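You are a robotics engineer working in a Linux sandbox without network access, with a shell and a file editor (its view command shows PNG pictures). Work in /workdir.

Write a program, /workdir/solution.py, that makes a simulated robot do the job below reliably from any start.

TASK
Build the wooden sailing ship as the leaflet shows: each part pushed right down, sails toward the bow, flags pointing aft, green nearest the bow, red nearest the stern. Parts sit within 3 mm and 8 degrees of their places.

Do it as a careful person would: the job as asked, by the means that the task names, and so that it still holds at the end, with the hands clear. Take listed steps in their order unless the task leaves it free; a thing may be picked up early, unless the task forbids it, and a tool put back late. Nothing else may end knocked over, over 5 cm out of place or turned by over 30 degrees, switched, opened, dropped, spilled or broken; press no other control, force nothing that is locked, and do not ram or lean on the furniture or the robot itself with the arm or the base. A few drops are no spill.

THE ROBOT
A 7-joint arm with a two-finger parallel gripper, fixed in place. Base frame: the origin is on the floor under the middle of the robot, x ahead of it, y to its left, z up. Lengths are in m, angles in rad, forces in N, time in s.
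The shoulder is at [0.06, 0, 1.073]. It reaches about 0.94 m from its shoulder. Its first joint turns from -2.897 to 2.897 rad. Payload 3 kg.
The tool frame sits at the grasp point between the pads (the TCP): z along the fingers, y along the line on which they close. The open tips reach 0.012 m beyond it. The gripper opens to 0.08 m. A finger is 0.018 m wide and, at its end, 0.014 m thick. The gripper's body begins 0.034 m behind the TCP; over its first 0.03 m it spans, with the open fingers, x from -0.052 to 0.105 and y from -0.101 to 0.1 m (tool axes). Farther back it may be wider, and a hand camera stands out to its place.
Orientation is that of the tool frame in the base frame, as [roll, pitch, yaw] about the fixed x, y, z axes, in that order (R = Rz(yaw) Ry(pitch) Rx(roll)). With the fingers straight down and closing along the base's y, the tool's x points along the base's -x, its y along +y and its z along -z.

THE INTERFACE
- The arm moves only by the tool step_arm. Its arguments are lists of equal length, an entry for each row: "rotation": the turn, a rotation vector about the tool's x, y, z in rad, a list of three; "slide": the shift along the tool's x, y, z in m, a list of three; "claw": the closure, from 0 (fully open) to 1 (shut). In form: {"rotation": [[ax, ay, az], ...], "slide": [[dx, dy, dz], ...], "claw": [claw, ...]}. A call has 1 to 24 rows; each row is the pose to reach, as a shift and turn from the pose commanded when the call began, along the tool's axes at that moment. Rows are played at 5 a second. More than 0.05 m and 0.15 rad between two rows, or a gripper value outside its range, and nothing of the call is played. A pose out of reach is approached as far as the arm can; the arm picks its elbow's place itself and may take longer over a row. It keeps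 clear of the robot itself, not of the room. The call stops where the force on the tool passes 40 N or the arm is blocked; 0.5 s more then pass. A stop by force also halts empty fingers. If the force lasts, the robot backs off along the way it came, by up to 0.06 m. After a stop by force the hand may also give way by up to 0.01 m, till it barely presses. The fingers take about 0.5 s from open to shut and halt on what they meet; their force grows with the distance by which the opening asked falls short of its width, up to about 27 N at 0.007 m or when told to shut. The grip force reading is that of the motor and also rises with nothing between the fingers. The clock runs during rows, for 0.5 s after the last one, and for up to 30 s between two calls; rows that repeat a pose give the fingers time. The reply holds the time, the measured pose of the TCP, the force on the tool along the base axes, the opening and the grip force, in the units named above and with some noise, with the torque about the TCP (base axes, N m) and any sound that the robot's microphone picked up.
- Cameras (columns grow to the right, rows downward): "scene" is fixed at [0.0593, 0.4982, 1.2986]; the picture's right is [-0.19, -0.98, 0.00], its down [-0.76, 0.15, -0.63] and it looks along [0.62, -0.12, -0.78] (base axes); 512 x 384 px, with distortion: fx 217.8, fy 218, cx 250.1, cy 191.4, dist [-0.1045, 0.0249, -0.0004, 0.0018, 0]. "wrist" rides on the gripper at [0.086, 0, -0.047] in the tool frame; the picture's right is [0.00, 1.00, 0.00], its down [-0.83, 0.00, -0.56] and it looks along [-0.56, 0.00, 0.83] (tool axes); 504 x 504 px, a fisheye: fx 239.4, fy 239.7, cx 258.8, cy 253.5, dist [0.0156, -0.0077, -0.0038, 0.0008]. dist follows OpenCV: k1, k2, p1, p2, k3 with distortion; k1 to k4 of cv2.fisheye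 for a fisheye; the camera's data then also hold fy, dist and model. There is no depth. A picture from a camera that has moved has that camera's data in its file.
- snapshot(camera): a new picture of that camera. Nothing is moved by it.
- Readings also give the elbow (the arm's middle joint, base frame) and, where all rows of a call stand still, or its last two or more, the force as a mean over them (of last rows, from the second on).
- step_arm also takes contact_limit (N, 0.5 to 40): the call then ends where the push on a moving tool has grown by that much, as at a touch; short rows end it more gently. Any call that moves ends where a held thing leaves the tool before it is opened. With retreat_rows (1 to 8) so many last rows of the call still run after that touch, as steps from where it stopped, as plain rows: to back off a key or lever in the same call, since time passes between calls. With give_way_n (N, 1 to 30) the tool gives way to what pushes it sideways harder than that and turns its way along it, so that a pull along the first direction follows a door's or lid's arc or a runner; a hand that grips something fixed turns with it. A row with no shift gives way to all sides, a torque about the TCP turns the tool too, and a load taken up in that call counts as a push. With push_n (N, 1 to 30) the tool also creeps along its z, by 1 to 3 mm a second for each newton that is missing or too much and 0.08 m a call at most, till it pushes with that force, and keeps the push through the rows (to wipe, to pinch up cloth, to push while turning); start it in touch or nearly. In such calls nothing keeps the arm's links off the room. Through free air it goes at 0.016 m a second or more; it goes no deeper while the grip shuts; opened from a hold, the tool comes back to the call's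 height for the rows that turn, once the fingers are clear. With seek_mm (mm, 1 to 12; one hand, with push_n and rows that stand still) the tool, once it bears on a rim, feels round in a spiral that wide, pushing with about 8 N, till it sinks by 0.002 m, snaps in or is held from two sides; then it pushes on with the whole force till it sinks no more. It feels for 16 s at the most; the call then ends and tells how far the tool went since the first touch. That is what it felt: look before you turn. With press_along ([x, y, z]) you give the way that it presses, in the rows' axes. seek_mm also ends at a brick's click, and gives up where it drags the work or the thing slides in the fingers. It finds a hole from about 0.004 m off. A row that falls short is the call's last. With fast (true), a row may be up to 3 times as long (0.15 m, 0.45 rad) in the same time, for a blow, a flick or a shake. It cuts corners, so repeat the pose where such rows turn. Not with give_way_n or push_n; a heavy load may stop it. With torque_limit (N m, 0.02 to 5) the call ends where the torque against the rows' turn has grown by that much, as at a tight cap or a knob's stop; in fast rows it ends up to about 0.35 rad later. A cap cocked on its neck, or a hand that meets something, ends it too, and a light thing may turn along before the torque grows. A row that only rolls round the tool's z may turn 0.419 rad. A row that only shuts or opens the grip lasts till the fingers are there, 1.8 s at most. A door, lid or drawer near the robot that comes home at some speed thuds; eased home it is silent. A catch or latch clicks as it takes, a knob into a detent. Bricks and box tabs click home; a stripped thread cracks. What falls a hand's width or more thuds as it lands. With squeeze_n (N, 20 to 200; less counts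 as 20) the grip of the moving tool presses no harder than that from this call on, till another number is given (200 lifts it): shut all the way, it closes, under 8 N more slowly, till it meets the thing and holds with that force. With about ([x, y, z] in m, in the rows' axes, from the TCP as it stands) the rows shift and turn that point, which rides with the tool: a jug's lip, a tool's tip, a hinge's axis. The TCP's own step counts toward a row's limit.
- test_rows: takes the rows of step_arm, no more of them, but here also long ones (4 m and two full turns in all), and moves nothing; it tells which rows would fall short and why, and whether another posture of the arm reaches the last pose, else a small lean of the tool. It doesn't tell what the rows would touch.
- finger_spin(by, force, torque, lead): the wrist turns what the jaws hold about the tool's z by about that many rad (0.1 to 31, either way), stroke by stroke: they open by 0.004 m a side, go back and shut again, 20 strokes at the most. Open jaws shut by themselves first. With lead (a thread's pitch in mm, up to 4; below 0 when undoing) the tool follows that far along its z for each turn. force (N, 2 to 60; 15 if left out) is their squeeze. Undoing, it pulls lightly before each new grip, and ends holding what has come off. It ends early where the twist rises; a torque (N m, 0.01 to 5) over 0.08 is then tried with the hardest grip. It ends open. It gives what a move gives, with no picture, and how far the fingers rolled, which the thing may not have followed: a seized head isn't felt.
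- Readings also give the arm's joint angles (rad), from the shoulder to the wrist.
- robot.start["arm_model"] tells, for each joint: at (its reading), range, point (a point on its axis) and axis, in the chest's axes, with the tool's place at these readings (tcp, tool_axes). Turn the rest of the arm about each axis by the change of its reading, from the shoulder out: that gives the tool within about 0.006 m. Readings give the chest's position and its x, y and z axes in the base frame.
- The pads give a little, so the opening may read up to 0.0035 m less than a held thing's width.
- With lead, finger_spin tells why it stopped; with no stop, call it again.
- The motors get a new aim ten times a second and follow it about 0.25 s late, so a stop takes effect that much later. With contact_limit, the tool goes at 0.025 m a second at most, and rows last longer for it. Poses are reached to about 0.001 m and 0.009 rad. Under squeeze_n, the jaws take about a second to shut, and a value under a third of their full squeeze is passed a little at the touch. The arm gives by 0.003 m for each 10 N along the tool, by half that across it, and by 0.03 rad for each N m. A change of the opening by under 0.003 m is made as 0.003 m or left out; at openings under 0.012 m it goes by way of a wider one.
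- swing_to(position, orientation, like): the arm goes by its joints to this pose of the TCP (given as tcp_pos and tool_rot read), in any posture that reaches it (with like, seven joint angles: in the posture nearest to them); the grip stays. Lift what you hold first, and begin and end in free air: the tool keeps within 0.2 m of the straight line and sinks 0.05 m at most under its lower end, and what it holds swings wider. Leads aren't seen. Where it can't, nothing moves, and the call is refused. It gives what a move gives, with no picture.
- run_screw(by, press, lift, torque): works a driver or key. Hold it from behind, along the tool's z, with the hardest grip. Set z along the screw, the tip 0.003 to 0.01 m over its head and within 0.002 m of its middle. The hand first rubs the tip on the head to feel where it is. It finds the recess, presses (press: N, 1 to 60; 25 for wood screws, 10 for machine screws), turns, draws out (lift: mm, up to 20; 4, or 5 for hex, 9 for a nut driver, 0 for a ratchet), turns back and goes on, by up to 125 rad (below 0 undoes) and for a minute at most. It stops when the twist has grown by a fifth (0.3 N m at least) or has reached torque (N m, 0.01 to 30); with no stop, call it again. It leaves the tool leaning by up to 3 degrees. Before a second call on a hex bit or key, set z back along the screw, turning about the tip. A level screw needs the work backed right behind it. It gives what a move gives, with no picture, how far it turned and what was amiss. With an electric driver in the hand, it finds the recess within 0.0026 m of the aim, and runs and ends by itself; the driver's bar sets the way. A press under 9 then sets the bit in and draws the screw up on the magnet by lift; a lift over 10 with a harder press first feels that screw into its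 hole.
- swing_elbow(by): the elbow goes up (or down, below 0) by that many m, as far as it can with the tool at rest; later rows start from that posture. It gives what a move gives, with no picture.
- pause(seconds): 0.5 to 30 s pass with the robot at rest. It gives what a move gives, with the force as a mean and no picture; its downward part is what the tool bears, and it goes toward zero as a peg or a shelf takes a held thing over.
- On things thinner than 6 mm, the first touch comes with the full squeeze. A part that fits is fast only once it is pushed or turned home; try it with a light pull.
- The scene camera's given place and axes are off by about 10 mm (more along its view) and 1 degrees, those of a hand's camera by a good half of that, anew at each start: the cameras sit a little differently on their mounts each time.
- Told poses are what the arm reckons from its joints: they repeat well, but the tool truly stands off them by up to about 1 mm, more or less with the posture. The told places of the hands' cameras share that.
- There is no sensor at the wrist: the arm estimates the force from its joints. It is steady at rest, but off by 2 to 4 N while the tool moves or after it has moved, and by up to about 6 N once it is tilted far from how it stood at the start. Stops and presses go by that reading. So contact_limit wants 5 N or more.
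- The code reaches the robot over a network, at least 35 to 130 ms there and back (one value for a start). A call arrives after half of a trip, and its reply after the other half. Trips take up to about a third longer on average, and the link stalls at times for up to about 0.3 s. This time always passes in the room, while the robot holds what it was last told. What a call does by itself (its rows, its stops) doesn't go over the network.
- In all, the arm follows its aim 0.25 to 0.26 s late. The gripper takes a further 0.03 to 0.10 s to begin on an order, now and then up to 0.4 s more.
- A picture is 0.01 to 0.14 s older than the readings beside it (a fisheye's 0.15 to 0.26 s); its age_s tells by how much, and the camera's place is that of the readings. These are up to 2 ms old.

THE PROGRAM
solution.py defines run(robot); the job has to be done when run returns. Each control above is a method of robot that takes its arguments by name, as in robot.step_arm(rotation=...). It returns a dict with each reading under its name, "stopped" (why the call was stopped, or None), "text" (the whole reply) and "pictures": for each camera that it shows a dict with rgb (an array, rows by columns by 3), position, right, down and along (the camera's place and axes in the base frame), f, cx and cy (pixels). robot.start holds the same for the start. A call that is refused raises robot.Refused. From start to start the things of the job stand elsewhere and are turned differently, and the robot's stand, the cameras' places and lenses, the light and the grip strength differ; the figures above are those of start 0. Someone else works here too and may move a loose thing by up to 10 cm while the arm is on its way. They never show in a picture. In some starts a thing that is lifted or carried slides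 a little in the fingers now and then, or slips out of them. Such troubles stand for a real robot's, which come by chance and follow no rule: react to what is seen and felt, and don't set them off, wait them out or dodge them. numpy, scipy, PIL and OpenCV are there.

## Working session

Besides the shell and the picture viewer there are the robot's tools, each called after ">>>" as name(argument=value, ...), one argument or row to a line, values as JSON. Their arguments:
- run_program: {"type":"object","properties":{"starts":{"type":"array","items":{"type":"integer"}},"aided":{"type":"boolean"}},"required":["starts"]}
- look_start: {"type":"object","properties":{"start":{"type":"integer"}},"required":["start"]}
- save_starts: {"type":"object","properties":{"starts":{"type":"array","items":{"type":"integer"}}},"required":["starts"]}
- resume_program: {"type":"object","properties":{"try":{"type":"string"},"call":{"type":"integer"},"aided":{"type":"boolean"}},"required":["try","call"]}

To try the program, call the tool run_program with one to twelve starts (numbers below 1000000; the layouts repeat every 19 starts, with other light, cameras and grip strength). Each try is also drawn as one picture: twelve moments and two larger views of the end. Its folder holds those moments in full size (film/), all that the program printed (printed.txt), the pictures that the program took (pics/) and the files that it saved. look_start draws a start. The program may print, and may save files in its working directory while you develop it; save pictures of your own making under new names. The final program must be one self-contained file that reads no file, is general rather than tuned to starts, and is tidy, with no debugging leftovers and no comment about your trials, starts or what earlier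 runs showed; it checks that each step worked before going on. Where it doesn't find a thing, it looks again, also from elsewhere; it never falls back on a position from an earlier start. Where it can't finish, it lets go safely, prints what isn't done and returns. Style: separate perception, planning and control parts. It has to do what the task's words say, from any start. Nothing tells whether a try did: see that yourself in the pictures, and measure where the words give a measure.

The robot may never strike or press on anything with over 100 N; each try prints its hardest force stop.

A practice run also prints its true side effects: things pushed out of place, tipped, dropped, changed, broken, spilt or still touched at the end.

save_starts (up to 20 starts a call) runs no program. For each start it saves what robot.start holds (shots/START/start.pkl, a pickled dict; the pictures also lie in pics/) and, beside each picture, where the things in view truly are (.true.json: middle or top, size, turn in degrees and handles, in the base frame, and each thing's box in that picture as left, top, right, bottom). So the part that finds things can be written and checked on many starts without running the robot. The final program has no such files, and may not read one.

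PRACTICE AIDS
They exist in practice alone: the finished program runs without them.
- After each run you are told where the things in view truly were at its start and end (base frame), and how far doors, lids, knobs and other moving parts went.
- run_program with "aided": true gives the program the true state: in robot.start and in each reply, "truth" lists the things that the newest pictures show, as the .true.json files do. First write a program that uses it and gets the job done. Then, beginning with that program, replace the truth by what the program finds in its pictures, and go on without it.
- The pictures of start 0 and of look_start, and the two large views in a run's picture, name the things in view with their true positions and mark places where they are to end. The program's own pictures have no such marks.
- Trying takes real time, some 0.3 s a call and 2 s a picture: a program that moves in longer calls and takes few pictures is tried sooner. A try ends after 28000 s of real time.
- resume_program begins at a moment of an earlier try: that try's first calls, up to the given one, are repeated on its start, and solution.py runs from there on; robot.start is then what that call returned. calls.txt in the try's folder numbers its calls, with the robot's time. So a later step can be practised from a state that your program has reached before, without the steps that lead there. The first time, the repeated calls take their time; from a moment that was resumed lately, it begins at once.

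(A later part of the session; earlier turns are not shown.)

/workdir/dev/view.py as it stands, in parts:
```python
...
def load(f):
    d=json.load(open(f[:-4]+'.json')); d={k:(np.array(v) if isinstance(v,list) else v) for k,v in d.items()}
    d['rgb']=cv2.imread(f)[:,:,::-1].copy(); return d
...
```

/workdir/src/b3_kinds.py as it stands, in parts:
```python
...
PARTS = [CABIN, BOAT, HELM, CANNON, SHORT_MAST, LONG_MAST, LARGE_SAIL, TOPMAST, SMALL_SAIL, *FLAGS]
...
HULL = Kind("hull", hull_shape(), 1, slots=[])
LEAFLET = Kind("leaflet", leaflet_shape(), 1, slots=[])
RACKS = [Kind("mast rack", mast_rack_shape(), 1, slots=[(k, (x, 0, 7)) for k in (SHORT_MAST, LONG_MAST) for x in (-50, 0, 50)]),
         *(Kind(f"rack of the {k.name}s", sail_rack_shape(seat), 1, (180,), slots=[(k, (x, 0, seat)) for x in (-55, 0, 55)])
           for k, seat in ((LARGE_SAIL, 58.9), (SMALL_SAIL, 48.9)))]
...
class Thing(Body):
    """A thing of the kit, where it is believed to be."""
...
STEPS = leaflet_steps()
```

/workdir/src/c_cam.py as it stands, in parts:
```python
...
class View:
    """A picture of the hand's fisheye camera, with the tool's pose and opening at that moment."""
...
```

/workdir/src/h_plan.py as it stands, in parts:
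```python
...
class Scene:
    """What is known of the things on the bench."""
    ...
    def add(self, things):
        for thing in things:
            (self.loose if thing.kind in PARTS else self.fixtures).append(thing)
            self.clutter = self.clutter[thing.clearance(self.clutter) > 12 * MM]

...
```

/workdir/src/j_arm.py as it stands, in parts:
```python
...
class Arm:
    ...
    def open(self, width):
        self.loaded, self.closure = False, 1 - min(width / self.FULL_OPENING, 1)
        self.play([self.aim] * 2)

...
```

```bash
cd /workdir && cat src/g_grasp.py src/h_plan.py
```

```text
# =============================================================================
# Planning: grasps
# =============================================================================

MOST_TILT = 56 * DEG
FINGER_TIP = 10.5 * MM
PAD_GAP = 4.5 * MM
FINGER_TIPS = np.array(list(itertools.product((-9, 9), (-13.6, 13.6), (9.6,)))) * MM  # the corners of the shut fingers
MOVE_COST = 3.0  # what it costs to put a part down and take it anew; a cost of 1 is a slight risk


class Grasps:
    """Ways to hold a part: the tool's poses in the part's frame, the widths between the pads, and their costs."""

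    def __init__(self, poses, widths, costs):
        self.poses, self.widths, self.costs = np.reshape(poses, (-1, 4, 4)), np.array(widths), np.array(costs)

    def __len__(self):
        return len(self.costs)

    def only(self, picks):
        return Grasps(self.poses[picks], self.widths[picks], self.costs[picks])


def pad_places(shape, block, axis, R, slack=0.0):
    """Good places for the TCP, with widths and costs, when the tool is turned by R and pinches this block along the axis.

    slack tells how far the rest of the shape may stand out between the pads.
    """
    middle, size = block.mean(1), np.ptp(block, axis=1)
    width, first, second = size @ np.abs(R[:, 1]) + 2 * slack, (axis + 1) % 3, (axis + 2) % 3
    face = np.zeros((11, 11, 3))
    face[..., first], face[..., second] = np.meshgrid(*[np.linspace(-5, 5, 11) / 11 * size[k] for k in (first, second)])
    face, points = face.reshape(-1, 3) @ R, (shape.rough - middle) @ R
    beyond, finger = np.abs(points[:, 1]) - width / 2, PAD_GAP + 16 * MM + np.clip(-0.8 * points[:, 2] - 5 * MM, 0, 12 * MM)
    proud = np.r_[points[(beyond > 0.5 * MM) & (beyond < finger) & (np.abs(points[:, 0]) < 25 * MM)], [(1, 1, 1)]]
    sides, depths = (g.reshape(-1, 1) * MM for g in np.meshgrid(np.arange(-10, 11, 2), np.arange(-20, 4, 1.25)))
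    touch = (np.abs(face[:, 0] - sides) < 8.9 * MM) & (np.abs(face[:, 2] - depths - 1.8 * MM) < 7.8 * MM)
    area = touch.mean(1) * size[first] * size[second] / MM ** 2 + 1e-6
    contact = touch @ face / np.maximum(touch.sum(1, keepdims=True), 1)
    finger_room = np.maximum(np.abs(proud[:, 0] - sides) - 9.5 * MM, proud[:, 2] - depths - FINGER_TIP).min(1)
    palm_room = points[:, 2].min() - depths[:, 0] + 34 * MM
    lever = np.linalg.norm((middle + contact @ R.T)[:, :2], axis=1)
    off_pad = np.hypot(contact[:, 0] - sides[:, 0], contact[:, 2] - depths[:, 0] - 1.8 * MM)
    costs = ((60 / area) ** 2 + 0.3 * (np.minimum(lever, 15 * MM) / (10 * MM)) ** 2 + 0.5 * (off_pad / (10 * MM)) ** 2
             + np.clip(1 - finger_room / (4 * MM), 0, 9) ** 2 + np.clip(1 - palm_room / (10 * MM), 0, 9) ** 2)
    costs[(area < 35) | (finger_room < 1.2 * MM) | (palm_room < 3 * MM) | (width > 0.078 - 2 * PAD_GAP)] = np.inf
    table = costs.reshape(-1, 11)
    row, column = np.unravel_index(table.argmin(), table.shape)
    shallower = [r * 11 + table[r].argmin() for r in range(row + 1)]
    aside = [table[:, c].argmin() * 11 + c for c in (column - 4, column - 2, column + 2, column + 4) if 0 <= c < 11]
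    return [(pose(R * flip, middle + R @ (sides[k, 0], 0, depths[k, 0])), width, costs[k])
            for k in shallower + aside if costs[k] < min(3, costs.min() + 1.5) for flip in ((1, 1, 1), (-1, -1, 1))]


def blocks(pinches):
    return [(extents(*block) * MM, "xyz".index(axis)) for *block, axes in pinches for axis in axes]


@functools.cache
def grasps_of(kind):
    """The grasps that hold the part squarely, by two flat faces."""
    rows = []
    for (block, axis), angle in itertools.product(blocks(kind.pinches), np.arange(0, 360, 9)):
        R = turn(np.eye(3)[axis] * angle * DEG) @ np.roll(np.eye(3), axis - 1, 0)
        rows += pad_places(kind.shape, block, axis, R)
    return Grasps(*zip(*rows))


def rough_grasps(thing):
    """Grasps at any heading that will do to shift the part; the pads may take it askew or by its ends."""
    rows, kind = [(np.eye(4), 0, np.inf)], thing.kind
    for yaw, lean, roll in itertools.product(np.arange(0, 180, 10), np.arange(-45, 46, 15), (0, -13, 13)):
        R = thing.pose[:3, :3].T @ Rotation.from_euler("ZYX", (yaw, lean, roll), degrees=True).as_matrix() @ TOOL_DOWN
        for number, (block, axis) in enumerate(blocks(kind.pinches) + blocks(kind.ends)):
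            skew = np.arccos(min(abs(R[axis, 1]), 1))
            if skew < 47 * DEG:
                extra = (skew / (40 * DEG)) ** 2 + abs(lean) * DEG * skew + abs(roll) / 20 + 0.5 * (number >= len(blocks(kind.pinches)))
                places = pad_places(kind.shape, block, axis, R, min(5 * MM, 12 * MM * skew))
                rows += [(T, width, cost + extra) for T, width, cost in places]
    grasps = Grasps(*zip(*rows))
    return grasps.only(np.isfinite(grasps.costs + posture_cost(thing.pose @ grasps.poses, grasps.widths)))


def squared(kind, at):
    """The pose in which the pads will hold the part: a round one that lies rolls until its peg is square between them."""
    if kind.alike != ROUND or abs(at[2, 2]) > 0.7:
        return at
    return at @ pose(turn(EZ * ((heading(at[2, :3]) + np.pi / 4) % (np.pi / 2) - np.pi / 4)))


def tilt_cost(tools):
    """The cost of leaning the tool; infinite where it leans too far."""
    tilts = np.arccos(np.clip(-tools[..., 2, 2], -1, 1))
    return np.where(tilts < MOST_TILT, (tilts / (42 * DEG)) ** 2, np.inf)


def hand_bottom(tools, widths):
    """The lowest height to which the hand reaches, less the room that it should keep."""
    up, height = tools[..., 2, :3], tools[..., 2, 3]
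    tips = FINGER_TIP * -up[..., 2] + 9 * MM * np.abs(up[..., 0]) + (widths / 2 + PAD_GAP + 14 * MM) * np.abs(up[..., 1])
    return height + np.minimum(-tips - 1.2 * MM, (up @ PALM.outmost.T).min(-1) - 5 * MM)


def posture_cost(tools, widths):
    return np.where(hand_bottom(tools, widths) > BENCH_Z, tilt_cost(tools), np.inf)


@functools.cache
def toppling(kind):
    """A table of the part's sides; for each, the rest that it comes to when let go with that side up, and how doubtful that is."""
    steps = np.arange(3000) + 0.5
    heights, angles = 1 - steps / 1500, steps * np.pi * (3 - np.sqrt(5))
    ups = np.c_[np.sqrt(1 - heights ** 2)[:, None] * np.c_[np.cos(angles), np.sin(angles)], heights]
    arms, rolled = kind.firm - kind.centre, ups
    for _ in range(150):
        foot = arms[(rolled @ arms.T).argmin(1)]
        rolled = unit(rolled + 1.5 * DEG * unit(foot - rolled * np.sum(foot * rolled, 1, keepdims=True)))
    table = cKDTree(ups)
    doubts = angle_between(rolled[table.query(ups, 12)[1]], rolled[:, None]).max(1)
    return table, (rolled @ np.array([T[2, :3] for T, _ in kind.rests]).T).argmax(1), doubts


LEANING = np.array([pose(turn(EY * angle * DEG) @ TOOL_DOWN) for angle in range(-55, 56, 5)])


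def lay_options(kind, grasps):
    """For each grasp and each lean of the tool: the part's height over the bench when it is let go, its rest and the cost."""
    leaning = LEANING[:, :3, :3]
    ups = np.einsum("lk,gjk->glj", leaning[:, 2], grasps.poses[:, :3, :3])
    tools = np.zeros(ups.shape[:2] + (4, 4))
    tools[..., :3, :3], tools[..., 2, 3] = leaning, np.einsum("glj,gj->gl", ups, grasps.poses[:, :3, 3])
    heights = np.maximum(-(ups @ kind.firm.T).min(2), -hand_bottom(tools, grasps.widths[:, None]))
    table, outcomes, doubts = toppling(kind)
    nearest = table.query(ups)[1]
    rests, rest_rows = outcomes[nearest], np.array([T[2] for T, _ in kind.rests])
    fall = heights + ups @ kind.centre - (rest_rows @ (*kind.centre, 1))[rests]
    costs = tilt_cost(tools) + fall / (10 * MM) + angle_between(ups, rest_rows[rests, :3]) + 6 * doubts[nearest]
    return heights, rests, np.where(fall < 0.025, costs, np.inf)


def come_to_rest(kind, at, rest):
    """The pose that a part takes when it topples from its pose into that rest."""
    R = aligning(at[:3, :3] @ rest[2, :3], EZ) @ at[:3, :3]
    return pose(R, (*(apply(at, kind.centre) - R @ kind.centre)[:2], BENCH_Z + rest[2, 3]))


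def nudges(thing):
    """For a sail that stands on the back of its hub: poses of the shut fingers that have tipped it onto its foot."""
    if thing.kind not in SAILS or thing.pose[2, 0] < 0.75:
        return Grasps([], [], [])
    foot = thing.shape.corners[:, 2].min()
    outward, spot = unit(-thing.pose[:3, 2] * (1, 1, 0)), apply(thing.pose, (CLOTH_X, 0, foot + 7 * MM))
    rows = []
    for yaw, lean in itertools.product(np.arange(0, 360, 15) * DEG, np.arange(-30, 31, 15) * DEG):
        R = turn(EZ * yaw) @ turn(EY * lean) @ TOOL_DOWN
        tips = FINGER_TIPS @ R.T
        first = tips[(tips @ (EZ + 0.3 * outward)).argmin()]
        place = spot - 10 * MM * EZ - outward * (first @ outward) - EZ * first[2]
        rows.append((inverse(thing.pose) @ pose(R, place), 0.0, 0.5 + (lean / (30 * DEG)) ** 2))
    return Grasps(*zip(*rows))


@functools.lru_cache(30)
def makeshifts_at(kind, place):
    thing = Thing(kind, np.frombuffer(place).reshape(4, 4))
    rough, tipping = rough_grasps(thing), nudges(thing)
    _, rests, costs = lay_options(kind, rough)
    tipped = np.argmax([T[2, :3] @ (1, 0, 1) for T, _ in kind.rests])
    return (Grasps(np.r_[rough.poses, tipping.poses], np.r_[rough.widths, tipping.widths], np.r_[rough.costs, tipping.costs]),
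            np.r_[rests, np.full((len(tipping), len(LEANING)), tipped)], np.r_[costs, np.zeros((len(tipping), len(LEANING)))])


def makeshifts(thing):
    """The rough grasps and the nudges for a part as it lies, with the rests that they lead to and the costs of that."""
    return makeshifts_at(thing.kind, thing.pose.tobytes())


@functools.cache
def regrasp_tables(kind):
    """The costs of taking the part from each rest with each grasp, and where each grasp can lay it at what cost."""
    grasps = grasps_of(kind)
    taking = [grasps.costs + posture_cost(squared(kind, shifted(T, BENCH_Z * EZ)) @ grasps.poses, grasps.widths)
              for T, _ in kind.rests]
    return np.array(taking), *lay_options(kind, grasps)[1:]


def regrasp_values(kind, finishing):
    """From the cost of finishing with each grasp: the cost from each rest on, and from each grasp on by way of a rest."""
    taking, rests, laying = regrasp_tables(kind)
    by_rest = np.inf
    for _ in range(4):
        from_rest = (taking + np.minimum(finishing, by_rest)).min(1)
        by_rest = (laying + from_rest[rests]).min(1) + MOVE_COST
    return from_rest, by_rest


# =============================================================================
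# Planning: keeping clear of things
# =============================================================================

class Scene:
    """What is known of the things on the bench."""

    def __init__(self):
        self.bench = self.hull = None
        self.fixtures, self.loose, self.seated = [], [], {}
        self.clutter = np.zeros((0, 3))
        self.failures = []  # poses of the tool in which something went wrong

    @property
    def ship(self):
        return [self.hull, *self.seated.values()] if self.hull else []

    @property
    def things(self):
        return self.ship + self.fixtures + self.loose

    def add(self, things):
        for thing in things:
            (self.loose if thing.kind in PARTS else self.fixtures).append(thing)
            self.clutter = self.clutter[thing.clearance(self.clutter) > 12 * MM]

    def remove(self, thing):
        (self.loose if thing.kind in PARTS else self.fixtures).remove(thing)

    def lacking(self):
        return collections.Counter({kind: kind.count for kind in RACKS + PARTS}) - collections.Counter(t.kind for t in self.things)

    def move_ship(self, hull_pose):
        change = hull_pose @ inverse(self.hull.pose)
        for thing in self.ship:
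            thing.pose = change @ thing.pose

    def obstacles(self, without=(), more=()):
        return Obstacles([thing for thing in self.things + list(more) if thing not in without], self.clutter, self.failures)


class Obstacles:
    """Points on everything that the robot has to keep clear of."""

    CELL, CORNER = 5 * MM, np.array([-1.0, -1.0])

    def __init__(self, bodies, clutter, failures):
        self.failures = failures
        self.points = np.concatenate([apply(body.pose, body.shape.rough) for body in bodies] + [clutter]).astype(np.float32)

    def near(self, point, radius):
        return self.points[np.sum(np.square(self.points[:, :2] - point[:2]), 1) < radius ** 2]

    def mistrust(self, tool):
        """A cost for poses like those in which something went wrong."""
        return sum(2.0 for other in self.failures for apart, angle in [gap(tool, other)] if apart < 15 * MM and angle < 20 * DEG)

    def cells(self, points):
        return tuple(np.moveaxis(((points[..., :2] - self.CORNER) / self.CELL).astype(int).clip(0, 499), -1, 0))

    def tree(self):
        return cKDTree(self.points)

    def heights(self):
        heights = np.full((500, 500), BENCH_Z, np.float32)
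        np.maximum.at(heights, self.cells(self.points), self.points[:, 2])
        return heights

    def skyline(self):
        """The height above which it is safe to travel."""
        return cv2.dilate(self.heights, cv2.getStructuringElement(cv2.MORPH_ELLIPSE, (11, 11))) + 0.022

    def needed_lift(self, tools, links, load=None):
        """How far each of the tool's poses has to be raised to be above the skyline; load is given in the tool's frame."""
        points = HAND_OUTLINE if load is None else np.r_[HAND_OUTLINE, apply(load.pose, load.shape.rough[::5])]
        ring = np.array([LINK_RADIUS * share * level(angle) - LINK_RADIUS * np.sqrt(1 - share ** 2) * EZ
                         for share in (0.45, 0.95) for angle in np.arange(0, 360, 30) * DEG])
        points = np.concatenate([spread_over(tools, points), (links[:, :, None] + ring).reshape(len(links), -1, 3)], 1)
        return np.maximum((self.skyline[self.cells(points)] - points[..., 2]).max(1), 0)


LINK_RADIUS = 0.065
HAND_OUTLINE = np.concatenate([PALM.rough[PALM.rough[:, 2] > -0.11][::2], PALM.corners,
                               np.mgrid[-10:11:20, -54:55:18, 10:11].reshape(3, -1).T * MM])
RISE = np.array([0, 8, 18, 30, 48, 72, 100, 135, 175, 220]) * MM
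BACK_OFF = 30 * MM


def room_share(shape, points, least, plenty):
    """1 where the points stay plenty away from the shape, falling to 0 where they come as near as least."""
    for axis in (2, 0, 1):
        points = points[np.abs(points[:, axis] - shape.middle[axis]) < shape.size[axis] / 2 + plenty]
    return min(1, (shape.clearance(points).min() - least) / (plenty - least)) if len(points) else 1


def hand_room(points, width, shifts, own=False):
    """The share of room that the hand keeps from points in the tool's frame, when it is shifted in these ways."""
    least = 1
    for shift in shifts:
        moved = points - shift.astype(np.float32)
        jaws = moved[np.abs(moved[:, 0]) < 17 * MM]
        outside = np.abs(jaws[:, 1]) - width / 2
        jaws[:, 1] = outside - (PAD_GAP if own else outside.clip(0, PAD_GAP))
        least = min(least, room_share(FINGER, jaws, *((1.2 * MM, 2.5 * MM) if own else (1.8 * MM, 4.5 * MM))),
                    room_share(PALM, moved, *((3 * MM, 6 * MM) if own else (4 * MM, 14 * MM))))
        if least <= 0:
            break
    return least


class Stance:
    """How the hand stands at a part. It comes and goes along way, and straight up from there."""

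    def __init__(self, grasp, tool, joints, way, cost):
        self.grasp, self.tool, self.joints, self.way, self.cost = grasp, tool, joints, way, cost
        self.width, self.part = grasp.widths[0], tool @ inverse(grasp.poses[0])


class Site:
    """The stances at a part, for each of the grasps with the part at each of the poses; they are worked out on demand."""

    def __init__(self, kin, kind, poses, grasps, obstacles):
        self.kin, self.kind, self.grasps, self.obstacles = kin, kind, grasps, obstacles
        self.tools = np.array(poses)[:, None] @ grasps.poses
        self.bounds = posture_cost(self.tools, grasps.widths)
        self.points = [obstacles.near(apply(at, kind.shape.middle), 0.24 + kind.shape.radius) for at in poses]
        self.stances = {}

    def costs(self, picks):
        """The costs of the stances for these grasps, a row for each of the part's poses."""
        keys = list(itertools.product(range(len(self.tools)), picks))
        self.work_out([key for key in keys if key not in self.stances and np.isfinite(self.bounds[key])])
        return np.reshape([self.stances[key].cost if self.stances.get(key) else np.inf for key in keys], (len(self.tools), -1))

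    def stance(self, k):
        """The best stance for a grasp, or None."""
        return self.stances.get((self.costs([k]).argmin(), k))

    def work_out(self, keys):
        self.stances.update(dict.fromkeys(keys))
        free = [(key, room, way) for key in keys for room, way in [self.hand_way(*key)] if room > 0]
        if not free:
            return
        tools = np.array([self.tools[key] for key, _, _ in free])
        joints, reached = self.kin.solve(tools)
        raised, reached_too = self.kin.solve(tools + 0.06 * np.outer((0, 0, 1, 0), (0, 0, 0, 1)), joints, steps=8)
        strains = np.maximum(self.kin.strain(joints), self.kin.strain(raised))
        link_rooms = (self.obstacles.tree.query(self.kin.links(joints), distance_upper_bound=0.12)[0].min(1) - LINK_RADIUS - 0.005) / 0.03
        for n, (key, room, way) in enumerate(free):
            if reached[n] and reached_too[n] and link_rooms[n] > 0:
                cost = self.bounds[key] + strains[n] + 2.5 * (1 - min(room, link_rooms[n])) ** 2 + self.obstacles.mistrust(tools[n])
                self.stances[key] = Stance(self.grasps.only([key[1]]), tools[n], joints[n], way, cost)

    def hand_way(self, place, k):
        """The share of room that the hand has as it comes and goes, and the way that it takes."""
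        tool, width, points = self.tools[place, k], self.grasps.widths[k], self.points[place]
        up = tool[2, :3]
        points = apply(inverse(tool).astype(np.float32), points[points[:, 2] > hand_bottom(tool, width) - 0.02])
        room = hand_room(points, width, np.outer(RISE, up))
        if room > 0 and up[2] > -0.999:
            own = apply(inverse(self.grasps.poses[k]), self.kind.shape.rough)
            if hand_room(own, width, np.outer(RISE[1:6], up), True) < 0.3:
                shifts = np.r_[np.outer((0.3, 0.65), -BACK_OFF * EZ), np.outer(RISE, up) - BACK_OFF * EZ]
                return min(room, hand_room(points, width, shifts), hand_room(own, width, shifts[2:8], True)), -BACK_OFF * tool[:3, 2]
        return room, np.zeros(3)


def cheapest(bounds, costs, limit=np.inf):
    """The index with the least cost, and that cost. bounds are lower bounds, by which most costs need not be worked out."""
    best, order, size = None, np.argsort(bounds), 12
    while len(order := order[bounds[order] < limit - 0.05]):
        values = costs(order[:size], limit)
        if values.min() < limit:
            best, limit = order[values.argmin()], values.min()
        order, size = order[size:], min(2 * size, 300)
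    return best, limit


def best_pick(site, onward=0.0, then=None, limit=np.inf):
    """The best stance to take a part in, and the whole cost with what follows: a cost for each grasp, or a site."""
    def costs(picks, limit):
        values = given[picks] + site.costs(picks).min(0)
        if then is not None:
            hopeful = values + following[picks] < limit
            values[hopeful] += then.costs(picks[hopeful]).min(0)
            values[~hopeful] = np.inf
        return values

    given, following = site.grasps.costs + onward, 0 if then is None else then.bounds.min(0)
    k, cost = cheapest(given + site.bounds.min(0) + following, costs, limit)
    return (None, np.inf) if k is None else (site.stance(k), cost)


def route(kin, obstacles, start, posture, goal, load=None):
    """Poses that lead over everything, from straight above start to goal, itself raised over the skyline; or None."""
    ends, joints = np.array([start, goal]), np.array([posture, kin.solve([goal])[0][0]])
    ends[:, 2, 3] += obstacles.needed_lift(ends, kin.links(joints), load)
    joints, reached = kin.solve(ends, joints, margin=0.05, steps=10)
    if not reached[1]:
        return None
    joints = np.linspace(*joints, 50)
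    tools = kin.forward(joints)[0]
    tools[[0, -1]] = ends
    for _ in range(2):
        heights = tools[:, 2, 3] + obstacles.needed_lift(tools, kin.links(joints), load)
        for _ in range(1500):
            heights[1:-1] = np.maximum(heights[1:-1], (heights[:-2] + heights[2:]) / 2)
        tools[:, 2, 3] = heights
        joints, reached = kin.solve(tools, joints, margin=0.05, steps=6)
        reached[[0, -1]] = True
        tools[~reached] = kin.forward(joints)[0][~reached]
    return tools
```

```bash
cd /workdir && cat src/i_moves.py src/f_kin.py dev/view.py; cat tmp/plan_all.txt 2>/dev/null | cut -c1-170 | tail -60; ps aux | grep t_plan | head
```

```text
# =============================================================================
# Planning: moves
# =============================================================================

# The part to take and how. With a seat, it is meant for that seat; direct tells whether it gets there in this grasp.
Move = collections.namedtuple("Move", "cost thing stance seat direct")
NO_MOVE = Move(np.inf, None, None, None, False)


def ramp(value, good, bad):
    """A cost that is 0 up to the good value and 1 at the bad one."""
    return np.maximum((value - good) / (bad - good), 0) ** 2


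class Planner:
    def __init__(self, kin, scene):
        self.kin, self.scene = kin, scene

    def seat_poses(self, seat):
        """The poses that the part may have in the seat; it stands as the part below it does."""
        if seat.base not in self.scene.seated:
            return [self.scene.hull.pose @ T for T in seat.poses]
        base = self.scene.seated[seat.base].pose
        base = max((base @ pose(turn(EZ * angle * DEG)) for angle in (0, *QUARTERS)), key=lambda T: T[:3, 0] @ self.scene.hull.pose[:3, 0])
        return [base @ shifted(T, -seat.base.place) for T in seat.poses]

    def as_seated(self, seats):
        return [Thing(seat.kind, self.seat_poses(seat)[0]) for seat in seats if seat not in self.scene.seated]

    def seat_site(self, seat, grasps, without=()):
        return Site(self.kin, seat.kind, self.seat_poses(seat), grasps, self.scene.obstacles(without))

    def pick_site(self, thing, without=(), more=(), grasps=None):
        grasps = grasps_of(thing.kind) if grasps is None else grasps
        return Site(self.kin, thing.kind, [thing.pose], grasps, self.scene.obstacles([thing, *without], more))

    def finishing(self, kind, site=None):
        """For each grasp, the cost of putting the part into the seat at the site; with no site, of holding it upright."""
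        return tilt_cost(grasps_of(kind).poses) if site is None else site.costs(range(len(site.grasps))).min(0)

    def covering(self, thing):
        """The loose parts that lie over this one."""
        def lies_over(other):
            points = apply(other.pose, other.shape.rough)
            points = points[thing.clearance(points) > 1.5 * MM]
            return thing.hides(thing.middle - 5 * EZ, points).sum() > 2

        return [other for other in neighbours(thing, self.scene.loose, 0.0) if lies_over(other)]

    def in_the_way(self, move):
        """The loose parts that hinder the hand in the move."""
        tool, others = move.stance.tool, [other for other in self.scene.loose if other is not move.thing]
        shifts = np.outer(RISE, tool[2, :3])
        shifts = np.r_[shifts, shifts + move.stance.way @ tool[:3, :3]]
        rooms = [hand_room(apply(inverse(tool) @ other.pose, other.shape.rough), move.stance.width, shifts) for other in others]
        return [others[k] for k in np.argsort(rooms) if rooms[k] < 0.5]

    def best_move(self, pairs, without=(), more=(), limit=np.inf):
        """The cheapest way to begin with one of the pairs of a part and its seat; with no seat, the part is put aside."""
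        def weigh(thing, seat, site, onward, then=None):
            nonlocal best
            stance, cost = best_pick(site, onward + delays[seat], then, best.cost)
            if stance:
                best = Move(cost, thing, stance, seat, then is not None)

        best = NO_MOVE._replace(cost=limit)
        sites = {thing: self.pick_site(thing, without, more) for thing in dict(pairs)}
        kinds = {seat: thing.kind for thing, seat in pairs}
        delays = {seat: 0.4 * k for k, seat in enumerate(kinds)}
        targets = {seat: seat and self.seat_site(seat, grasps_of(kind), sites) for seat, kind in kinds.items()}
        values = functools.cache(lambda seat: regrasp_values(kinds[seat], self.finishing(kinds[seat], targets[seat])))
        for thing, seat in pairs:
            if seat:
                weigh(thing, seat, sites[thing], 0.0, targets[seat])
        for thing, seat in pairs:
            if best.cost > MOVE_COST + 1 + delays[seat]:
                weigh(thing, seat, sites[thing], values(seat)[1])
        for thing, seat in pairs:
            if best.cost > MOVE_COST + 3 + delays[seat]:
                grasps, rests, costs = makeshifts(thing)
                weigh(thing, seat, self.pick_site(thing, without, more, grasps), (costs + values(seat)[0][rests]).min(1) + MOVE_COST)
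        return best if best.thing else NO_MOVE

    def next_move(self, pairs, depth=2):
        """The best move for one of the pairs, or one that puts aside a part which is in the way."""
        best = self.best_move([(thing, seat) for thing, seat in pairs if not self.covering(thing)])
        for thing, seat in dict(pairs[::-1]).items():
            if depth and best.cost > 2 * MOVE_COST + 1:
                free = self.best_move([(thing, seat)], self.scene.loose, limit=best.cost - MOVE_COST)
                blockers = list(dict.fromkeys(self.covering(thing) + self.in_the_way(free))) if free.thing else []
                for blocker in blockers[:2]:
                    first = self.next_move([(blocker, None)], depth - 1)
                    cost = free.cost + first.cost + MOVE_COST * (len(blockers) - 1)
                    best = min(best, first._replace(cost=cost), key=lambda move: move.cost)
        return best

    def precaution(self, seats):
        """A move that puts aside a part which would be hard to get at once these seats are filled."""
        coming = self.as_seated(seats)
        for thing in self.scene.loose:
            if any(np.linalg.norm((thing.middle - part.middle)[:2]) < 0.13 + part.shape.radius for part in coming):
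                finishing = self.finishing(thing.kind)
                onward = np.minimum(finishing, regrasp_values(thing.kind, finishing)[1])
                later = best_pick(self.pick_site(thing, self.scene.loose, coming), onward)[1]
                if later > MOVE_COST + 1:
                    later = min(later, self.best_move([(thing, None)], self.scene.loose, coming, later).cost)
                    if self.best_move([(thing, None)], self.scene.loose, limit=later - 1.5).thing:
                        move = self.next_move([(thing, None)])
                        if move.thing:
                            return move
        return NO_MOVE

    def free_spots(self, kind, obstacles, count):
        """Good places on the bench to lay a part, each with a cost."""
        along = apply(inverse(self.scene.bench), self.scene.hull.middle)[0]
        grid = np.mgrid[along - 0.45:along + 0.45:0.01, 0.05:0.4:0.01, 0:1].reshape(3, -1).T
        spots = apply(self.scene.bench, grid)
        low, tall = (ndimage.distance_transform_edt(obstacles.heights < BENCH_Z + height)[obstacles.cells(spots)] * obstacles.CELL
                     for height in (MM, 0.04))
        reach = np.linalg.norm((spots - self.kin.shoulder)[:, :2], axis=1)
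        costs = (ramp(low - kind.shape.radius, 0.035, 0.012) + ramp(tall, 0.15, 0.06)
                 + ramp(grid[:, 1] - kind.shape.radius, 0.08, 0.03) + ramp(abs(reach - 0.53), 0, 0.25))
        costs[low < kind.shape.radius + 5 * MM] += 10
        chosen = []
        for _ in range(count):
            best = costs.argmin()
            chosen.append((spots[best], costs[best]))
            costs[np.linalg.norm(spots - spots[best], axis=1) < 0.06] = np.inf
        return chosen

    def lay_down(self, kind, grasp, seat=None):
        """The stance in which to lay the held part on the bench, and the pose to which it should come; it is meant for the seat."""
        finishing = self.finishing(kind, seat and self.seat_site(seat, grasps_of(kind)))
        from_rest, by_rest = regrasp_values(kind, finishing)
        heights, rests, costs = (table[0] for table in lay_options(kind, grasp))
        totals = np.minimum(costs, 20) + np.minimum(from_rest[rests], 20) + tilt_cost(LEANING)
        coming = self.as_seated(itertools.chain(*STEPS) if seat is None else [])
        options = []
        for (spot, cost), lean in itertools.product(self.free_spots(kind, self.scene.obstacles(more=coming), 5), np.argsort(totals)[:3]):
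            for yaw in np.arange(0, 360, 30) * DEG:
                R = turn(EZ * yaw) @ LEANING[lean, :3, :3] @ grasp.poses[0, :3, :3].T
                options.append((pose(R, (*(spot - R @ kind.centre)[:2], BENCH_Z + heights[lean] + 0.1 * MM)), lean, cost))
        site = Site(self.kin, kind, [at for at, _, _ in options], grasp, self.scene.obstacles())
        costs = site.costs([0])[:, 0] + [cost + totals[lean] - tilt_cost(LEANING[lean]) for _, lean, cost in options]
        best, least = (None, None), np.inf
        for k in np.argsort(costs)[:40]:
            if costs[k] < least - 0.3:
                at, lean, _ = options[k]
                thing = Thing(kind, squared(kind, come_to_rest(kind, at, kind.rests[rests[lean]][0])))
                onward = best_pick(self.pick_site(thing, more=coming), np.minimum(finishing, by_rest), limit=from_rest[rests[lean]] + 4)[1]
                cost = costs[k] + np.clip(np.nan_to_num(onward - min(from_rest[rests[lean]], 20)), 0, 5)
                if cost < least:
                    best, least = (site.stances[k, 0], thing.pose), cost
        return best


# =============================================================================
# Planning: the arm's postures
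# =============================================================================

class Kinematics:
    """Forward and inverse kinematics of the arm, for many poses at once."""

    def __init__(self, start):
        model = start["arm_model"]
        chest = pose(np.array(start["chest axes"]).T, start["chest position"])
        self.zero = np.array(model["at"])
        self.low, self.high = np.array(model["range"]).T
        self.low[3] = max(self.low[3], 0.55)  # the elbow is straight a little below this
        self.points = apply(chest, model["point"])
        self.axes = unit(np.array(model["axis"]) @ chest[:3, :3].T)
        axes = Rotation.from_matrix(np.array(model["tool_axes"]).T).as_matrix()
        self.tool = chest @ pose(axes, model["tcp"])
        self.shoulder = self.points[0]

    def forward(self, joints):
        """Tool poses, and the points and axes of the joints, for rows of joint angles."""
        count = len(joints)
        R, t = np.tile(np.eye(3), (count, 1, 1)), np.zeros((count, 3))
        points, axes = np.empty((count, 7, 3)), np.empty((count, 7, 3))
        for j in range(7):
            points[:, j], axes[:, j] = R @ self.points[j] + t, R @ self.axes[j]
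            K = np.cross(np.eye(3), self.axes[j])
            angle = (joints[:, j] - self.zero[j])[:, None, None]
            R = R @ (np.eye(3) + np.sin(angle) * K + (1 - np.cos(angle)) * (K @ K))
            t = points[:, j] - R @ self.points[j]
        tools = np.tile(np.eye(4), (count, 1, 1))
        tools[:, :3, :3], tools[:, :3, 3] = R @ self.tool[:3, :3], R @ self.tool[:3, 3] + t
        return tools, points, axes

    def links(self, joints):
        """Middles of balls that cover the wrist and the forearm."""
        points = self.forward(joints)[1]
        elbow, wrist, last = points[:, 3], points[:, 4], points[:, 6]
        return np.stack([last, (last + wrist) / 2, *(wrist + share * (elbow - wrist) for share in (0, 0.15, 0.3, 0.5))], 1)

    def strain(self, joints):
        """A cost for postures near the ends of the joints' ranges or with the arm stretched."""
        spare = np.minimum(joints - self.low, self.high - joints)
        return np.sum(np.clip(1 - spare / 0.35, 0, 1) ** 2, 1) * 2

    def elbow_sag(self, joints):
        """How much lower the elbow is than in the natural posture for the same pose of the tool."""
        natural = self.solve(self.forward(joints[None])[0], joints)[0][0]
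        elbows = self.forward(np.array([natural, joints]))[1][:, 3, 2]
        return elbows[0] - elbows[1]

    def natural(self, targets):
        """A rough elbow-up posture for each target."""
        wrist = targets[:, :3, 3] - 0.2 * targets[:, :3, 2] - self.shoulder
        azimuth = np.arctan2(wrist[:, 1], wrist[:, 0])
        joints = np.tile([0.0, 0.3, 0.0, 1.8, 0.0, 1.2, 0.0], (len(targets), 1))
        R = targets[:, :3, :3]
        yaw = np.arctan2(-R[:, 1, 0] - R[:, 0, 1], R[:, 1, 1] - R[:, 0, 0])
        middle = (self.low[6] + self.high[6]) / 2
        joints[:, 0] = azimuth
        joints[:, 6] = (azimuth - yaw - middle + np.pi) % (2 * np.pi) - np.pi + middle
        return joints

    def solve(self, targets, seeds=None, margin=0.1, steps=32):
        """Joint angles for the targets, and whether each is reached with that margin to the joints' ends."""
        targets = np.asarray(targets)
        rest = self.natural(targets)
        low, high = self.low + margin, self.high - margin
        q = np.clip(rest if seeds is None else np.broadcast_to(seeds, rest.shape), low, high)
        for step in range(steps + 1):
            tools, points, axes = self.forward(q)
            spin = turn_vector(targets[:, :3, :3] @ tools[:, :3, :3].transpose(0, 2, 1))
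            error = np.concatenate([targets[:, :3, 3] - tools[:, :3, 3], 0.3 * spin], 1)
            if step == steps:
                break
            J = np.concatenate([np.cross(axes, tools[:, None, :3, 3] - points), 0.3 * axes], 2).transpose(0, 2, 1)
            wish = np.zeros_like(q)
            if step < steps - 10:
                wish[:, 2] = -0.2 * q[:, 2]
                wish += np.maximum(low + 0.3 - q, 0) * 0.4 - np.maximum(q - high + 0.3, 0) * 0.4
            free = np.ones_like(q)
            for _ in range(2):
                Jf = J * free[:, None]
                rhs = error - (Jf @ wish[..., None])[..., 0]
                gain = np.linalg.solve(Jf @ Jf.transpose(0, 2, 1) + 3e-4 * np.eye(6), rhs[..., None])
                move = (Jf.transpose(0, 2, 1) @ gain)[..., 0] + wish * free
                free = free * ~(((q <= low) & (move < 0)) | ((q >= high) & (move > 0)))
            move *= np.minimum(1, 0.4 / (np.abs(move).max(1, keepdims=True) + 1e-9))
            q = np.clip(q + move, low, high)
        return q, np.linalg.norm(error, axis=1) < 1.5 * MM
import numpy as np, cv2, json, glob
def load(f):
    d=json.load(open(f[:-4]+'.json')); d={k:(np.array(v) if isinstance(v,list) else v) for k,v in d.items()}
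    d['rgb']=cv2.imread(f)[:,:,::-1].copy(); return d
def pics(run,cam='wrist'):
    g=glob.glob(f'/workdir/runs/{run:03d}_*')[0]
    return [load(f) for f in sorted(glob.glob(f'{g}/pics/*_{cam}.png'),key=lambda s:int(s.split('/')[-1].split('_')[0]))]
def proj(c,P):
    Q=(np.asarray(P,float)-c['position'])@np.array([c['right'],c['down'],c['along']]).T
    k=c['dist']
    if c['model']=='fisheye':
        r=np.hypot(Q[...,0],Q[...,1])+1e-12; t=np.arctan2(r,Q[...,2]); t2=t*t
        s=t*(1+t2*(k[0]+t2*(k[1]+t2*(k[2]+t2*k[3]))))/r
        x,y=Q[...,0]*s,Q[...,1]*s
    else:
        x0,y0=Q[...,0]/Q[...,2],Q[...,1]/Q[...,2]; r2=x0*x0+y0*y0; s=1+r2*(k[0]+r2*(k[1]+r2*k[4]))
        x=x0*s+2*k[2]*x0*y0+k[3]*(r2+2*x0*x0); y=y0*s+k[2]*(r2+2*y0*y0)+2*k[3]*x0*y0
    return np.stack([c['f']*x+c['cx'],c['fy']*y+c['cy']],-1)
def plane(c,o,u,v,w,h,res):
    a,b=np.meshgrid((np.arange(int(w/res))+.5)*res-w/2,(np.arange(int(h/res))+.5)*res-h/2)
    uv=proj(c,np.asarray(o)+a[...,None]*np.asarray(u)+b[...,None]*np.asarray(v)).astype(np.float32)
    return cv2.remap(c['rgb'],uv[...,0],uv[...,1],cv2.INTER_CUBIC)
def facing(c,t,w,h,n,up=(0,0,1)):
    a=np.asarray(t)-c['position']; a/=np.linalg.norm(a); r=np.cross(a,up); r/=np.linalg.norm(r)
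    return plane(c,t,r,np.cross(a,r),w,h,w/n)
def bright(im,g=None):
    g=g or 235/np.percentile(im,97); return np.clip(255*(im*g/255.)**0.8,0,255).astype(np.uint8)
def sheet(ims,cols,f='/workdir/tmp/a.png'):
    H=max(i.shape[0] for i in ims); W=max(i.shape[1] for i in ims); rows=-(-len(ims)//cols)
    o=np.zeros((rows*H,cols*W,3),np.uint8)
    for k,i in enumerate(ims): o[k//cols*H:k//cols*H+i.shape[0],k%cols*W:k%cols*W+i.shape[1]]=i
    cv2.imwrite(f,o[:,:,::-1])
0 t26 23 aside small sail a-20 r0 w18-> a-42 r0 4.9 t2; regrasp cannon w37-> 5.9 t6; regrasp red flag w15-> 4.4 t3
2 t88 29 regrasp lifeboat w63-> 4.8 t10; regrasp helm w11-> 4.8 t5; regrasp small sail a178 r0 w18-> a152 r0 11.8 t9; regrasp small sail a152 r0 w18-> a104 r0 9.0 t10; re
4 t44 22 regrasp cannon w29-> 7.0 t8; topmast direct 4.5; regrasp small sail a-42 r0 w18-> a-42 r0 5.2 t4; green flag direct 5.3
6 t54 25 aside large sail w18-> a-49 r0 11.9 t3; regrasp lifeboat w39-> 6.4 t7; regrasp cannon w37-> 5.6 t7; regrasp cannon w25-> 6.3 t6; regrasp large sail a-51 r0 w19->
8 t27 20 helm direct 4.0; regrasp cannon w36-> 5.6 t6; FAIL cannon to port[]; small sail a-43 r0 direct 5.2; red flag direct 5.0
10 t135 24 regrasp cannon w24-> 6.7 t35; regrasp cannon w41-> 9.9 t33; large sail a-37 r0 direct 4.3; regrasp large sail a-57 r5 w18-> a-49 r0 7.2 t8; regrasp small sail 
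12 t70 27 aside large sail w18-> a-49 r0 6.3 t4; regrasp cannon w31-> 4.6 t7; regrasp cannon w24-> 6.8 t15; regrasp large sail a179 r0 w27-> a89 r0 14.9 t5; regrasp large
14 t110 23 pre helm w19-> 6.8 t43; regrasp cannon w26-> 8.7 t14; regrasp large sail a-51 r0 w30-> a-49 r0 9.4 t6; small sail a-27 r0 direct 5.1; red flag direct 4.3
16 t57 22 regrasp small sail a-90 r0 w20-> a-42 r0 10.4 t4; regrasp red flag w30-> 5.2 t5
18 t66 25 regrasp cannon w37-> 4.8 t3; regrasp large sail a-37 r0 w19-> a-49 r0 9.8 t5; regrasp topmast w21-> 5.3 t15; regrasp small sail a-42 r0 w29-> a-42 r0 7.3 t5; re
1 t38 23 regrasp helm w23-> 6.3 t10; regrasp large sail a-165 r8 w18-> a89 r0 13.2 t5; large sail a89 r0 direct 4.0; regrasp small sail a-43 r0 w18-> a-42 r0 5.2 t3
3 t93 25 aside large sail w18-> a-49 r0 11.8 t15; regrasp lifeboat w59-> 6.0 t8; regrasp cannon w41-> 6.2 t6; large sail a-49 r0 direct 3.6; regrasp large sail a-50 r0 w1
5 t70 23 regrasp lifeboat w39-> 5.4 t13; regrasp helm w27-> 5.4 t8; nudge small sail a-90 r32 5.2; yellow flag direct 4.3; green flag direct 6.4
7 t66 24 cannon direct 6.0; regrasp large sail a-51 r0 w18-> a-49 r0 7.5 t6; nudge small sail a-90 r-32 4.9; small sail a-42 r0 direct 5.7; regrasp small sail a-27 r0 w19
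9 t32 22 helm direct 4.8; large sail a-51 r0 direct 5.6; nudge large sail a-90 r0 6.1; regrasp large sail a-49 r0 w20-> a-49 r0 9.3 t6; green flag direct 4.5
11 t62 25 regrasp lifeboat w63-> 4.5 t6; regrasp cannon w41-> 9.1 t15; regrasp large sail a-38 r0 w18-> a-49 r0 7.2 t9; regrasp small sail a-43 r0 w29-> a-42 r0 7.7 t6; r
13 t52 23 pre topmast w8-> 3.8 t14; regrasp small sail a-40 r-1 w26-> a-42 r0 7.6 t12; regrasp small sail a-43 r0 w19-> a-42 r0 8.9 t9
15 t145 28 regrasp helm w25-> 4.7 t5; regrasp cannon w36-> 5.1 t4; pre topmast w8-> 11.4 t46; pre red flag w23-> 9.6 t42; regrasp large sail a-179 r0 w18-> a89 r0 11.8 t4
17 t89 26 aside large sail w18-> a-49 r0 6.0 t2; cannon direct 5.3; regrasp cannon w27-> 5.2 t5; pre topmast w8-> 3.9 t34; regrasp large sail a-51 r0 w22-> a-49 r0 9.4 t6
agent     4180  0.0  0.0   4320  2608 ?        S    16:51   0:00 grep t_plan
```

```bash
cd /workdir
cat > dev/rl.py <<'E'
from common import *
import os
def rdir(run,start=None): return glob.glob(f'/workdir/runs/{run:03d}_start{"*" if start is None else start}')[0]
class Run:
    def __init__(s,run,start=None):
        s.dir=rdir(run,start); s.d=pickle.load(open(s.dir+'/state.pkl','rb'))
        s.files=sorted(glob.glob(f'{s.dir}/pics/*_wrist.png'),key=lambda f:int(f.split('/')[-1].split('_')[0]))
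        s.files=s.files[len(s.files)-max(len(s.files)-1,0):]
        s.states=s.d['states']; View.mount_error=s.states[0]['mount_error']
    def v(s,p):
        "p as in the log (1-based: the picture just taken)"
        m=s.d['pics'][p-1]; v=View(vw.load(s.files[p-1]),m['tool'],m['opening']); v.truth=m['truth']; v.meta=m; return v
    def state(s,call): return [x for x in s.states if x['call']<=call][-1]
    def scene(s,call):
        st=s.state(call); sc=Scene(); kinds={k.name:k for k in RACKS+PARTS+[LEAFLET]}
        sc.bench,sc.hull,sc.failures=st['bench'],Thing(HULL,st['hull']),st['failures']
        sc.add([Thing(kinds[n],p) for n,p in st['things']]); sc.clutter=st['clutter']
        sc.seated.update({seat:Thing(seat.kind,st['seated'][seat.name]) for seats in STEPS for seat in seats if seat.name in st['seated']})
        return sc
SEATS={s.name:s for seats in STEPS for s in seats}
E
grep -n "" runs/013_start38/log.txt | sed -n 1,75p | cut -c1-200
```

```text
1:   0 c0 p0 /workdir/runs/013_start38 2 True
2:  26 c18 p9 hull 0.84 [623.1 442.4 739.9|0.0 0.0 -40.6] [3.0 -8.4 5.9|0.1 -0.2 -0.2]
3:  26 c18 p9   elbow [ 0.241  0.944  0.686  1.182 -0.583  1.223 -3.   ]
4:  72 c62 p30 found 23 lacking []
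5:  72 c62 p30 checkpoint cpu 32
6:  72 c62 p30 MOVE cabin@364,339 -> cabin direct 0.1 w58 tilt 0
7: 106 c67 p32   seen 0.70 [-0.1 -0.2 -0.1|0.0 -0.0 -0.3] truth[0. 1. 1.] yaw0 tilt0
8: 112 c73 p34   at part 0.70 [0.1 -0.1 0.2|-0.0 0.0 0.1] tool [0.4 -0.3 -0.2|-0.0 0.2 0.2] [-1.2, 2.4, 1.3]
9: 117 c77 p35   held 0.62 open 57.3 square [-0.3 0.3 -0.4|0.1 -0.5 -0.1]
10: 121 c81 p37   base 0.74 [-0.1 -0.0 -0.1|-0.0 0.1 0.0] held 0.71 [-0.1 0.2 -0.2|-0.1 -0.0 -0.0]
11: 124 c85 p38   base 0.82 [0.1 -0.1 0.0|-0.0 0.0 -0.0] held 0.73 [0.0 0.2 -0.2|-0.2 0.0 -0.0]
12: 125 c86 p38   above [-0.1 0.1 10.4|0.2 -0.3 -0.3]
13: 127 c87 p38   press 6 short -0.9 [-0.2  0.6] [-0.5, 1.9, 0.6] True
14: 128 c88 p38   press 15 short -1.1 [-0.2  0.7] [-1.7, 1.6, 1.9] True
15: 135 c95 p40   SEATED cabin 0.71 [0.2 0.2 -0.7|0.0 -0.1 -0.2] truth[1. 1. 0.] yaw-0 tilt0
16: 135 c95 p40 checkpoint cpu 35
17: 135 c95 p40 MOVE helm@425,280 -> helm direct 1.4 w16 tilt 18
18: 140 c99 p42   seen 0.61 [-0.6 0.2 -0.6|0.0 0.0 2.3] truth[0. 0. 1.] yaw-2 tilt0
19: 147 c105 p44   at part 0.53 [0.0 -0.0 0.6|-0.0 -0.3 -1.6] tool [1.0 0.3 -0.2|0.3 0.1 0.2] [-1.0, 2.0, -0.4]
20: 152 c109 p45   held 0.59 open 15.6 square [-1.8 -0.9 -0.4|-0.2 1.8 -0.1]
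21: 157 c114 p47   base 0.59 [0.1 0.4 0.0|0.7 -0.2 -0.4] held 0.62 [-0.9 -0.9 0.1|-0.1 0.5 -0.2]
22: 161 c118 p48   slid? 0.35 0.36 [0.9 -2.0 1.4|-3.7 0.1 0.1]
23: 161 c118 p48   base 0.61 [0.3 0.2 -0.2|0.8 -0.3 -0.1] held 0.35 [-0.4 -0.9 -0.1|-0.1 1.3 -0.2]
24: 163 c119 p48   above [0.0 0.2 11.0|0.1 0.1 -0.3]
25: 164 c120 p48   press 6 short 5.7 [0.9 0.4] [-0.3, 2.5, 2.1] True
26: 167 c124 p49   slid? 0.38 0.41 [0.8 -3.0 2.3|-4.0 0.2 0.2]
27: 167 c124 p49   base 0.54 [-0.3 -0.2 0.3|0.2 -0.2 -0.1] held 0.38 [-0.6 -0.9 -0.1|-0.1 1.2 -0.2]
28: 169 c125 p49   above [0.6 1.0 10.5|-0.3 0.0 0.2]
29: 170 c126 p49   press 6 short -0.6 [1.5 1. ] [0.3, 2.0, 3.5] True
30: 171 c127 p49   press 15 short -1.3 [1.3 1. ] [2.6, 2.3, 14.6] False
31: 178 c134 p51   SEATED helm 0.33 [0.0 1.1 0.5|0.7 -1.5 -0.7] truth[1. 2. 0.] yaw-0 tilt0
32: 178 c134 p51 checkpoint cpu 39
33: 178 c134 p51 MOVE small sail a-20 r0@586,166 -> None  4.9 w18 tilt 6
34: 184 c138 p53   seen 0.56 [0.7 0.3 -1.2|-0.3 0.7 -0.1] truth[1. 2. 0.] yaw0 tilt20
35: 186 c139 p53 SHORT 0.0031 0.007 [ 0.499  0.445 -0.188  2.199 -0.051  0.56  -1.019]
36: 190 c144 p55   at part 0.60 [-0.3 0.3 0.7|0.2 0.1 0.1] tool [0.9 0.1 -0.9|-0.4 -0.0 -0.3] [-0.2, 2.4, -1.0]
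37: 195 c148 p56   held 0.67 open 17.7 square [-0.1 0.3 0.0|0.2 0.6 0.0]
38: 203 c151 p57   hull 0.61 [-1.6 -2.0 -0.0|0.0 -0.0 0.7]
39: 214 c161 p59   laid small sail a-42 r0@343,451 0.77 [0.4 -1.3 0.2|-0.1 -0.0 -0.1]
40: 214 c161 p59 checkpoint cpu 46
41: 214 c161 p59 MOVE lifeboat@599,154 -> lifeboat direct 0.6 w23 tilt 18
42: 219 c165 p61   seen 0.64 [-0.8 -1.2 0.1|0.0 -0.0 0.5] truth[-0.  0. -0.] yaw180 tilt0
43: 219 c165 p61   hull 0.63 [2.6 0.3 0.0|-0.0 0.0 0.3]
44: 226 c171 p63   at part 0.58 [0.0 -0.0 -0.0|-0.0 -0.1 -0.0] tool [0.5 -0.3 -0.7|0.1 -0.0 0.2] [0.0, 2.0, 1.5]
45: 230 c175 p64   slid? 0.37 0.55 [3.6 -0.3 -0.9|-0.1 -5.4 -0.1]
46: 230 c175 p64   held 0.55 open 21.4 square [1.7 0.3 0.9|-0.0 5.5 0.1]
47: 235 c177 p65   elbow [ 0.066  0.782  0.686  1.662 -0.084  0.937 -1.791]
48: 238 c180 p66   hull 0.83 [-0.4 1.5 0.0|-0.0 0.0 -1.3]
49: 238 c180 p66   base 0.89 [0.0 0.0 0.0|0.0 0.0 -0.0] held 0.51 [0.5 0.1 0.1|0.1 1.1 0.0]
50: 241 c184 p67   base 0.87 [0.0 -0.1 0.0|-0.0 0.0 -0.0] held 0.55 [0.3 0.1 0.1|0.1 0.4 0.0]
51: 242 c185 p67   above [-1.2 0.6 10.5|0.1 -0.1 -0.0]
52: 244 c186 p67   press 6 short 7.9 [-0.6  0.9] [0.4, 0.4, 1.5] True
53: 247 c190 p68   slid? 0.42 0.48 [5.4 -0.3 1.3|0.2 -0.7 0.1]
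54: 247 c190 p68   base 0.86 [0.0 0.1 -0.1|0.1 0.0 0.0] held 0.48 [0.0 0.0 0.0|0.0 0.0 0.0]
55: 248 c191 p68   above [-0.9 0.3 11.5|0.2 -0.3 0.1]
56: 250 c192 p68   press 6 short 8.8 [-0.2  0.5] [-1.1, 0.0, 1.8] True
57: 253 c196 p69   base 0.86 [-0.1 -0.1 0.1|-0.0 -0.0 0.0] held 0.46 [-1.2 0.1 0.3|0.0 0.7 -0.1]
58: 254 c197 p69   above [-0.7 0.5 10.5|-0.0 -0.0 0.1]
59: 255 c198 p69   press 6 short 8.3 [-0.1  1. ] [-2.3, 2.0, 1.8] True
60: 258 c202 p70   base 0.86 [-0.1 0.0 -0.0|0.0 -0.0 0.0] held 0.49 [1.0 0.0 0.1|-0.0 0.7 0.0]
61: 260 c203 p70   above [-0.4 0.6 10.5|-0.1 -0.1 0.1]
62: 261 c204 p70   press 6 short 7.0 [0.3 0.7] [-1.7, 1.2, 2.0] True
63: 264 c208 p71   slid? 0.48 0.53 [2.5 -0.0 0.2|-0.0 0.5 -0.1]
64: 264 c208 p71   base 0.85 [-0.0 0.1 -0.0|0.0 -0.0 0.0] held 0.53 [0.0 0.0 0.0|0.0 0.0 0.0]
65: 266 c209 p71   above [-0.3 1.0 12.0|0.4 -0.3 0.0]
66: 267 c210 p71   press 6 short 7.4 [0.2 0.3] [-2.0, -2.4, 2.1] True
67: 270 c214 p72   base 0.85 [0.1 -0.1 0.2|-0.0 -0.0 -0.0] held 0.50 [-0.4 -0.0 -0.1|-0.1 -0.2 0.0]
68: 271 c215 p72   above [-0.1 1.0 11.3|0.2 -0.4 0.0]
69: 272 c216 p72   press 6 short 7.4 [ 0.2 -0. ] [-0.1, -0.7, 3.2] True
70: 275 c220 p73   base 0.86 [0.0 -0.1 -0.1|-0.0 0.0 -0.0] held 0.50 [-0.3 -0.0 0.0|-0.1 0.0 0.0]
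71: 276 c221 p73   above [-1.3 0.1 10.7|0.0 -0.0 0.0]
72: 278 c222 p73   press 6 short 7.3 [-0.1  0.5] [-0.1, 1.0, 2.2] True
73: 281 c226 p74   base 0.87 [-0.0 -0.0 -0.1|-0.0 0.0 -0.0] held 0.50 [-0.5 -0.0 -0.2|-0.0 -0.3 -0.0]
74: 282 c227 p74   above [-0.5 0.2 10.5|0.1 0.2 0.1]
75: 283 c228 p74   press 6 short 7.6 [0.1 0.5] [0.7, 0.7, 2.9] True
```

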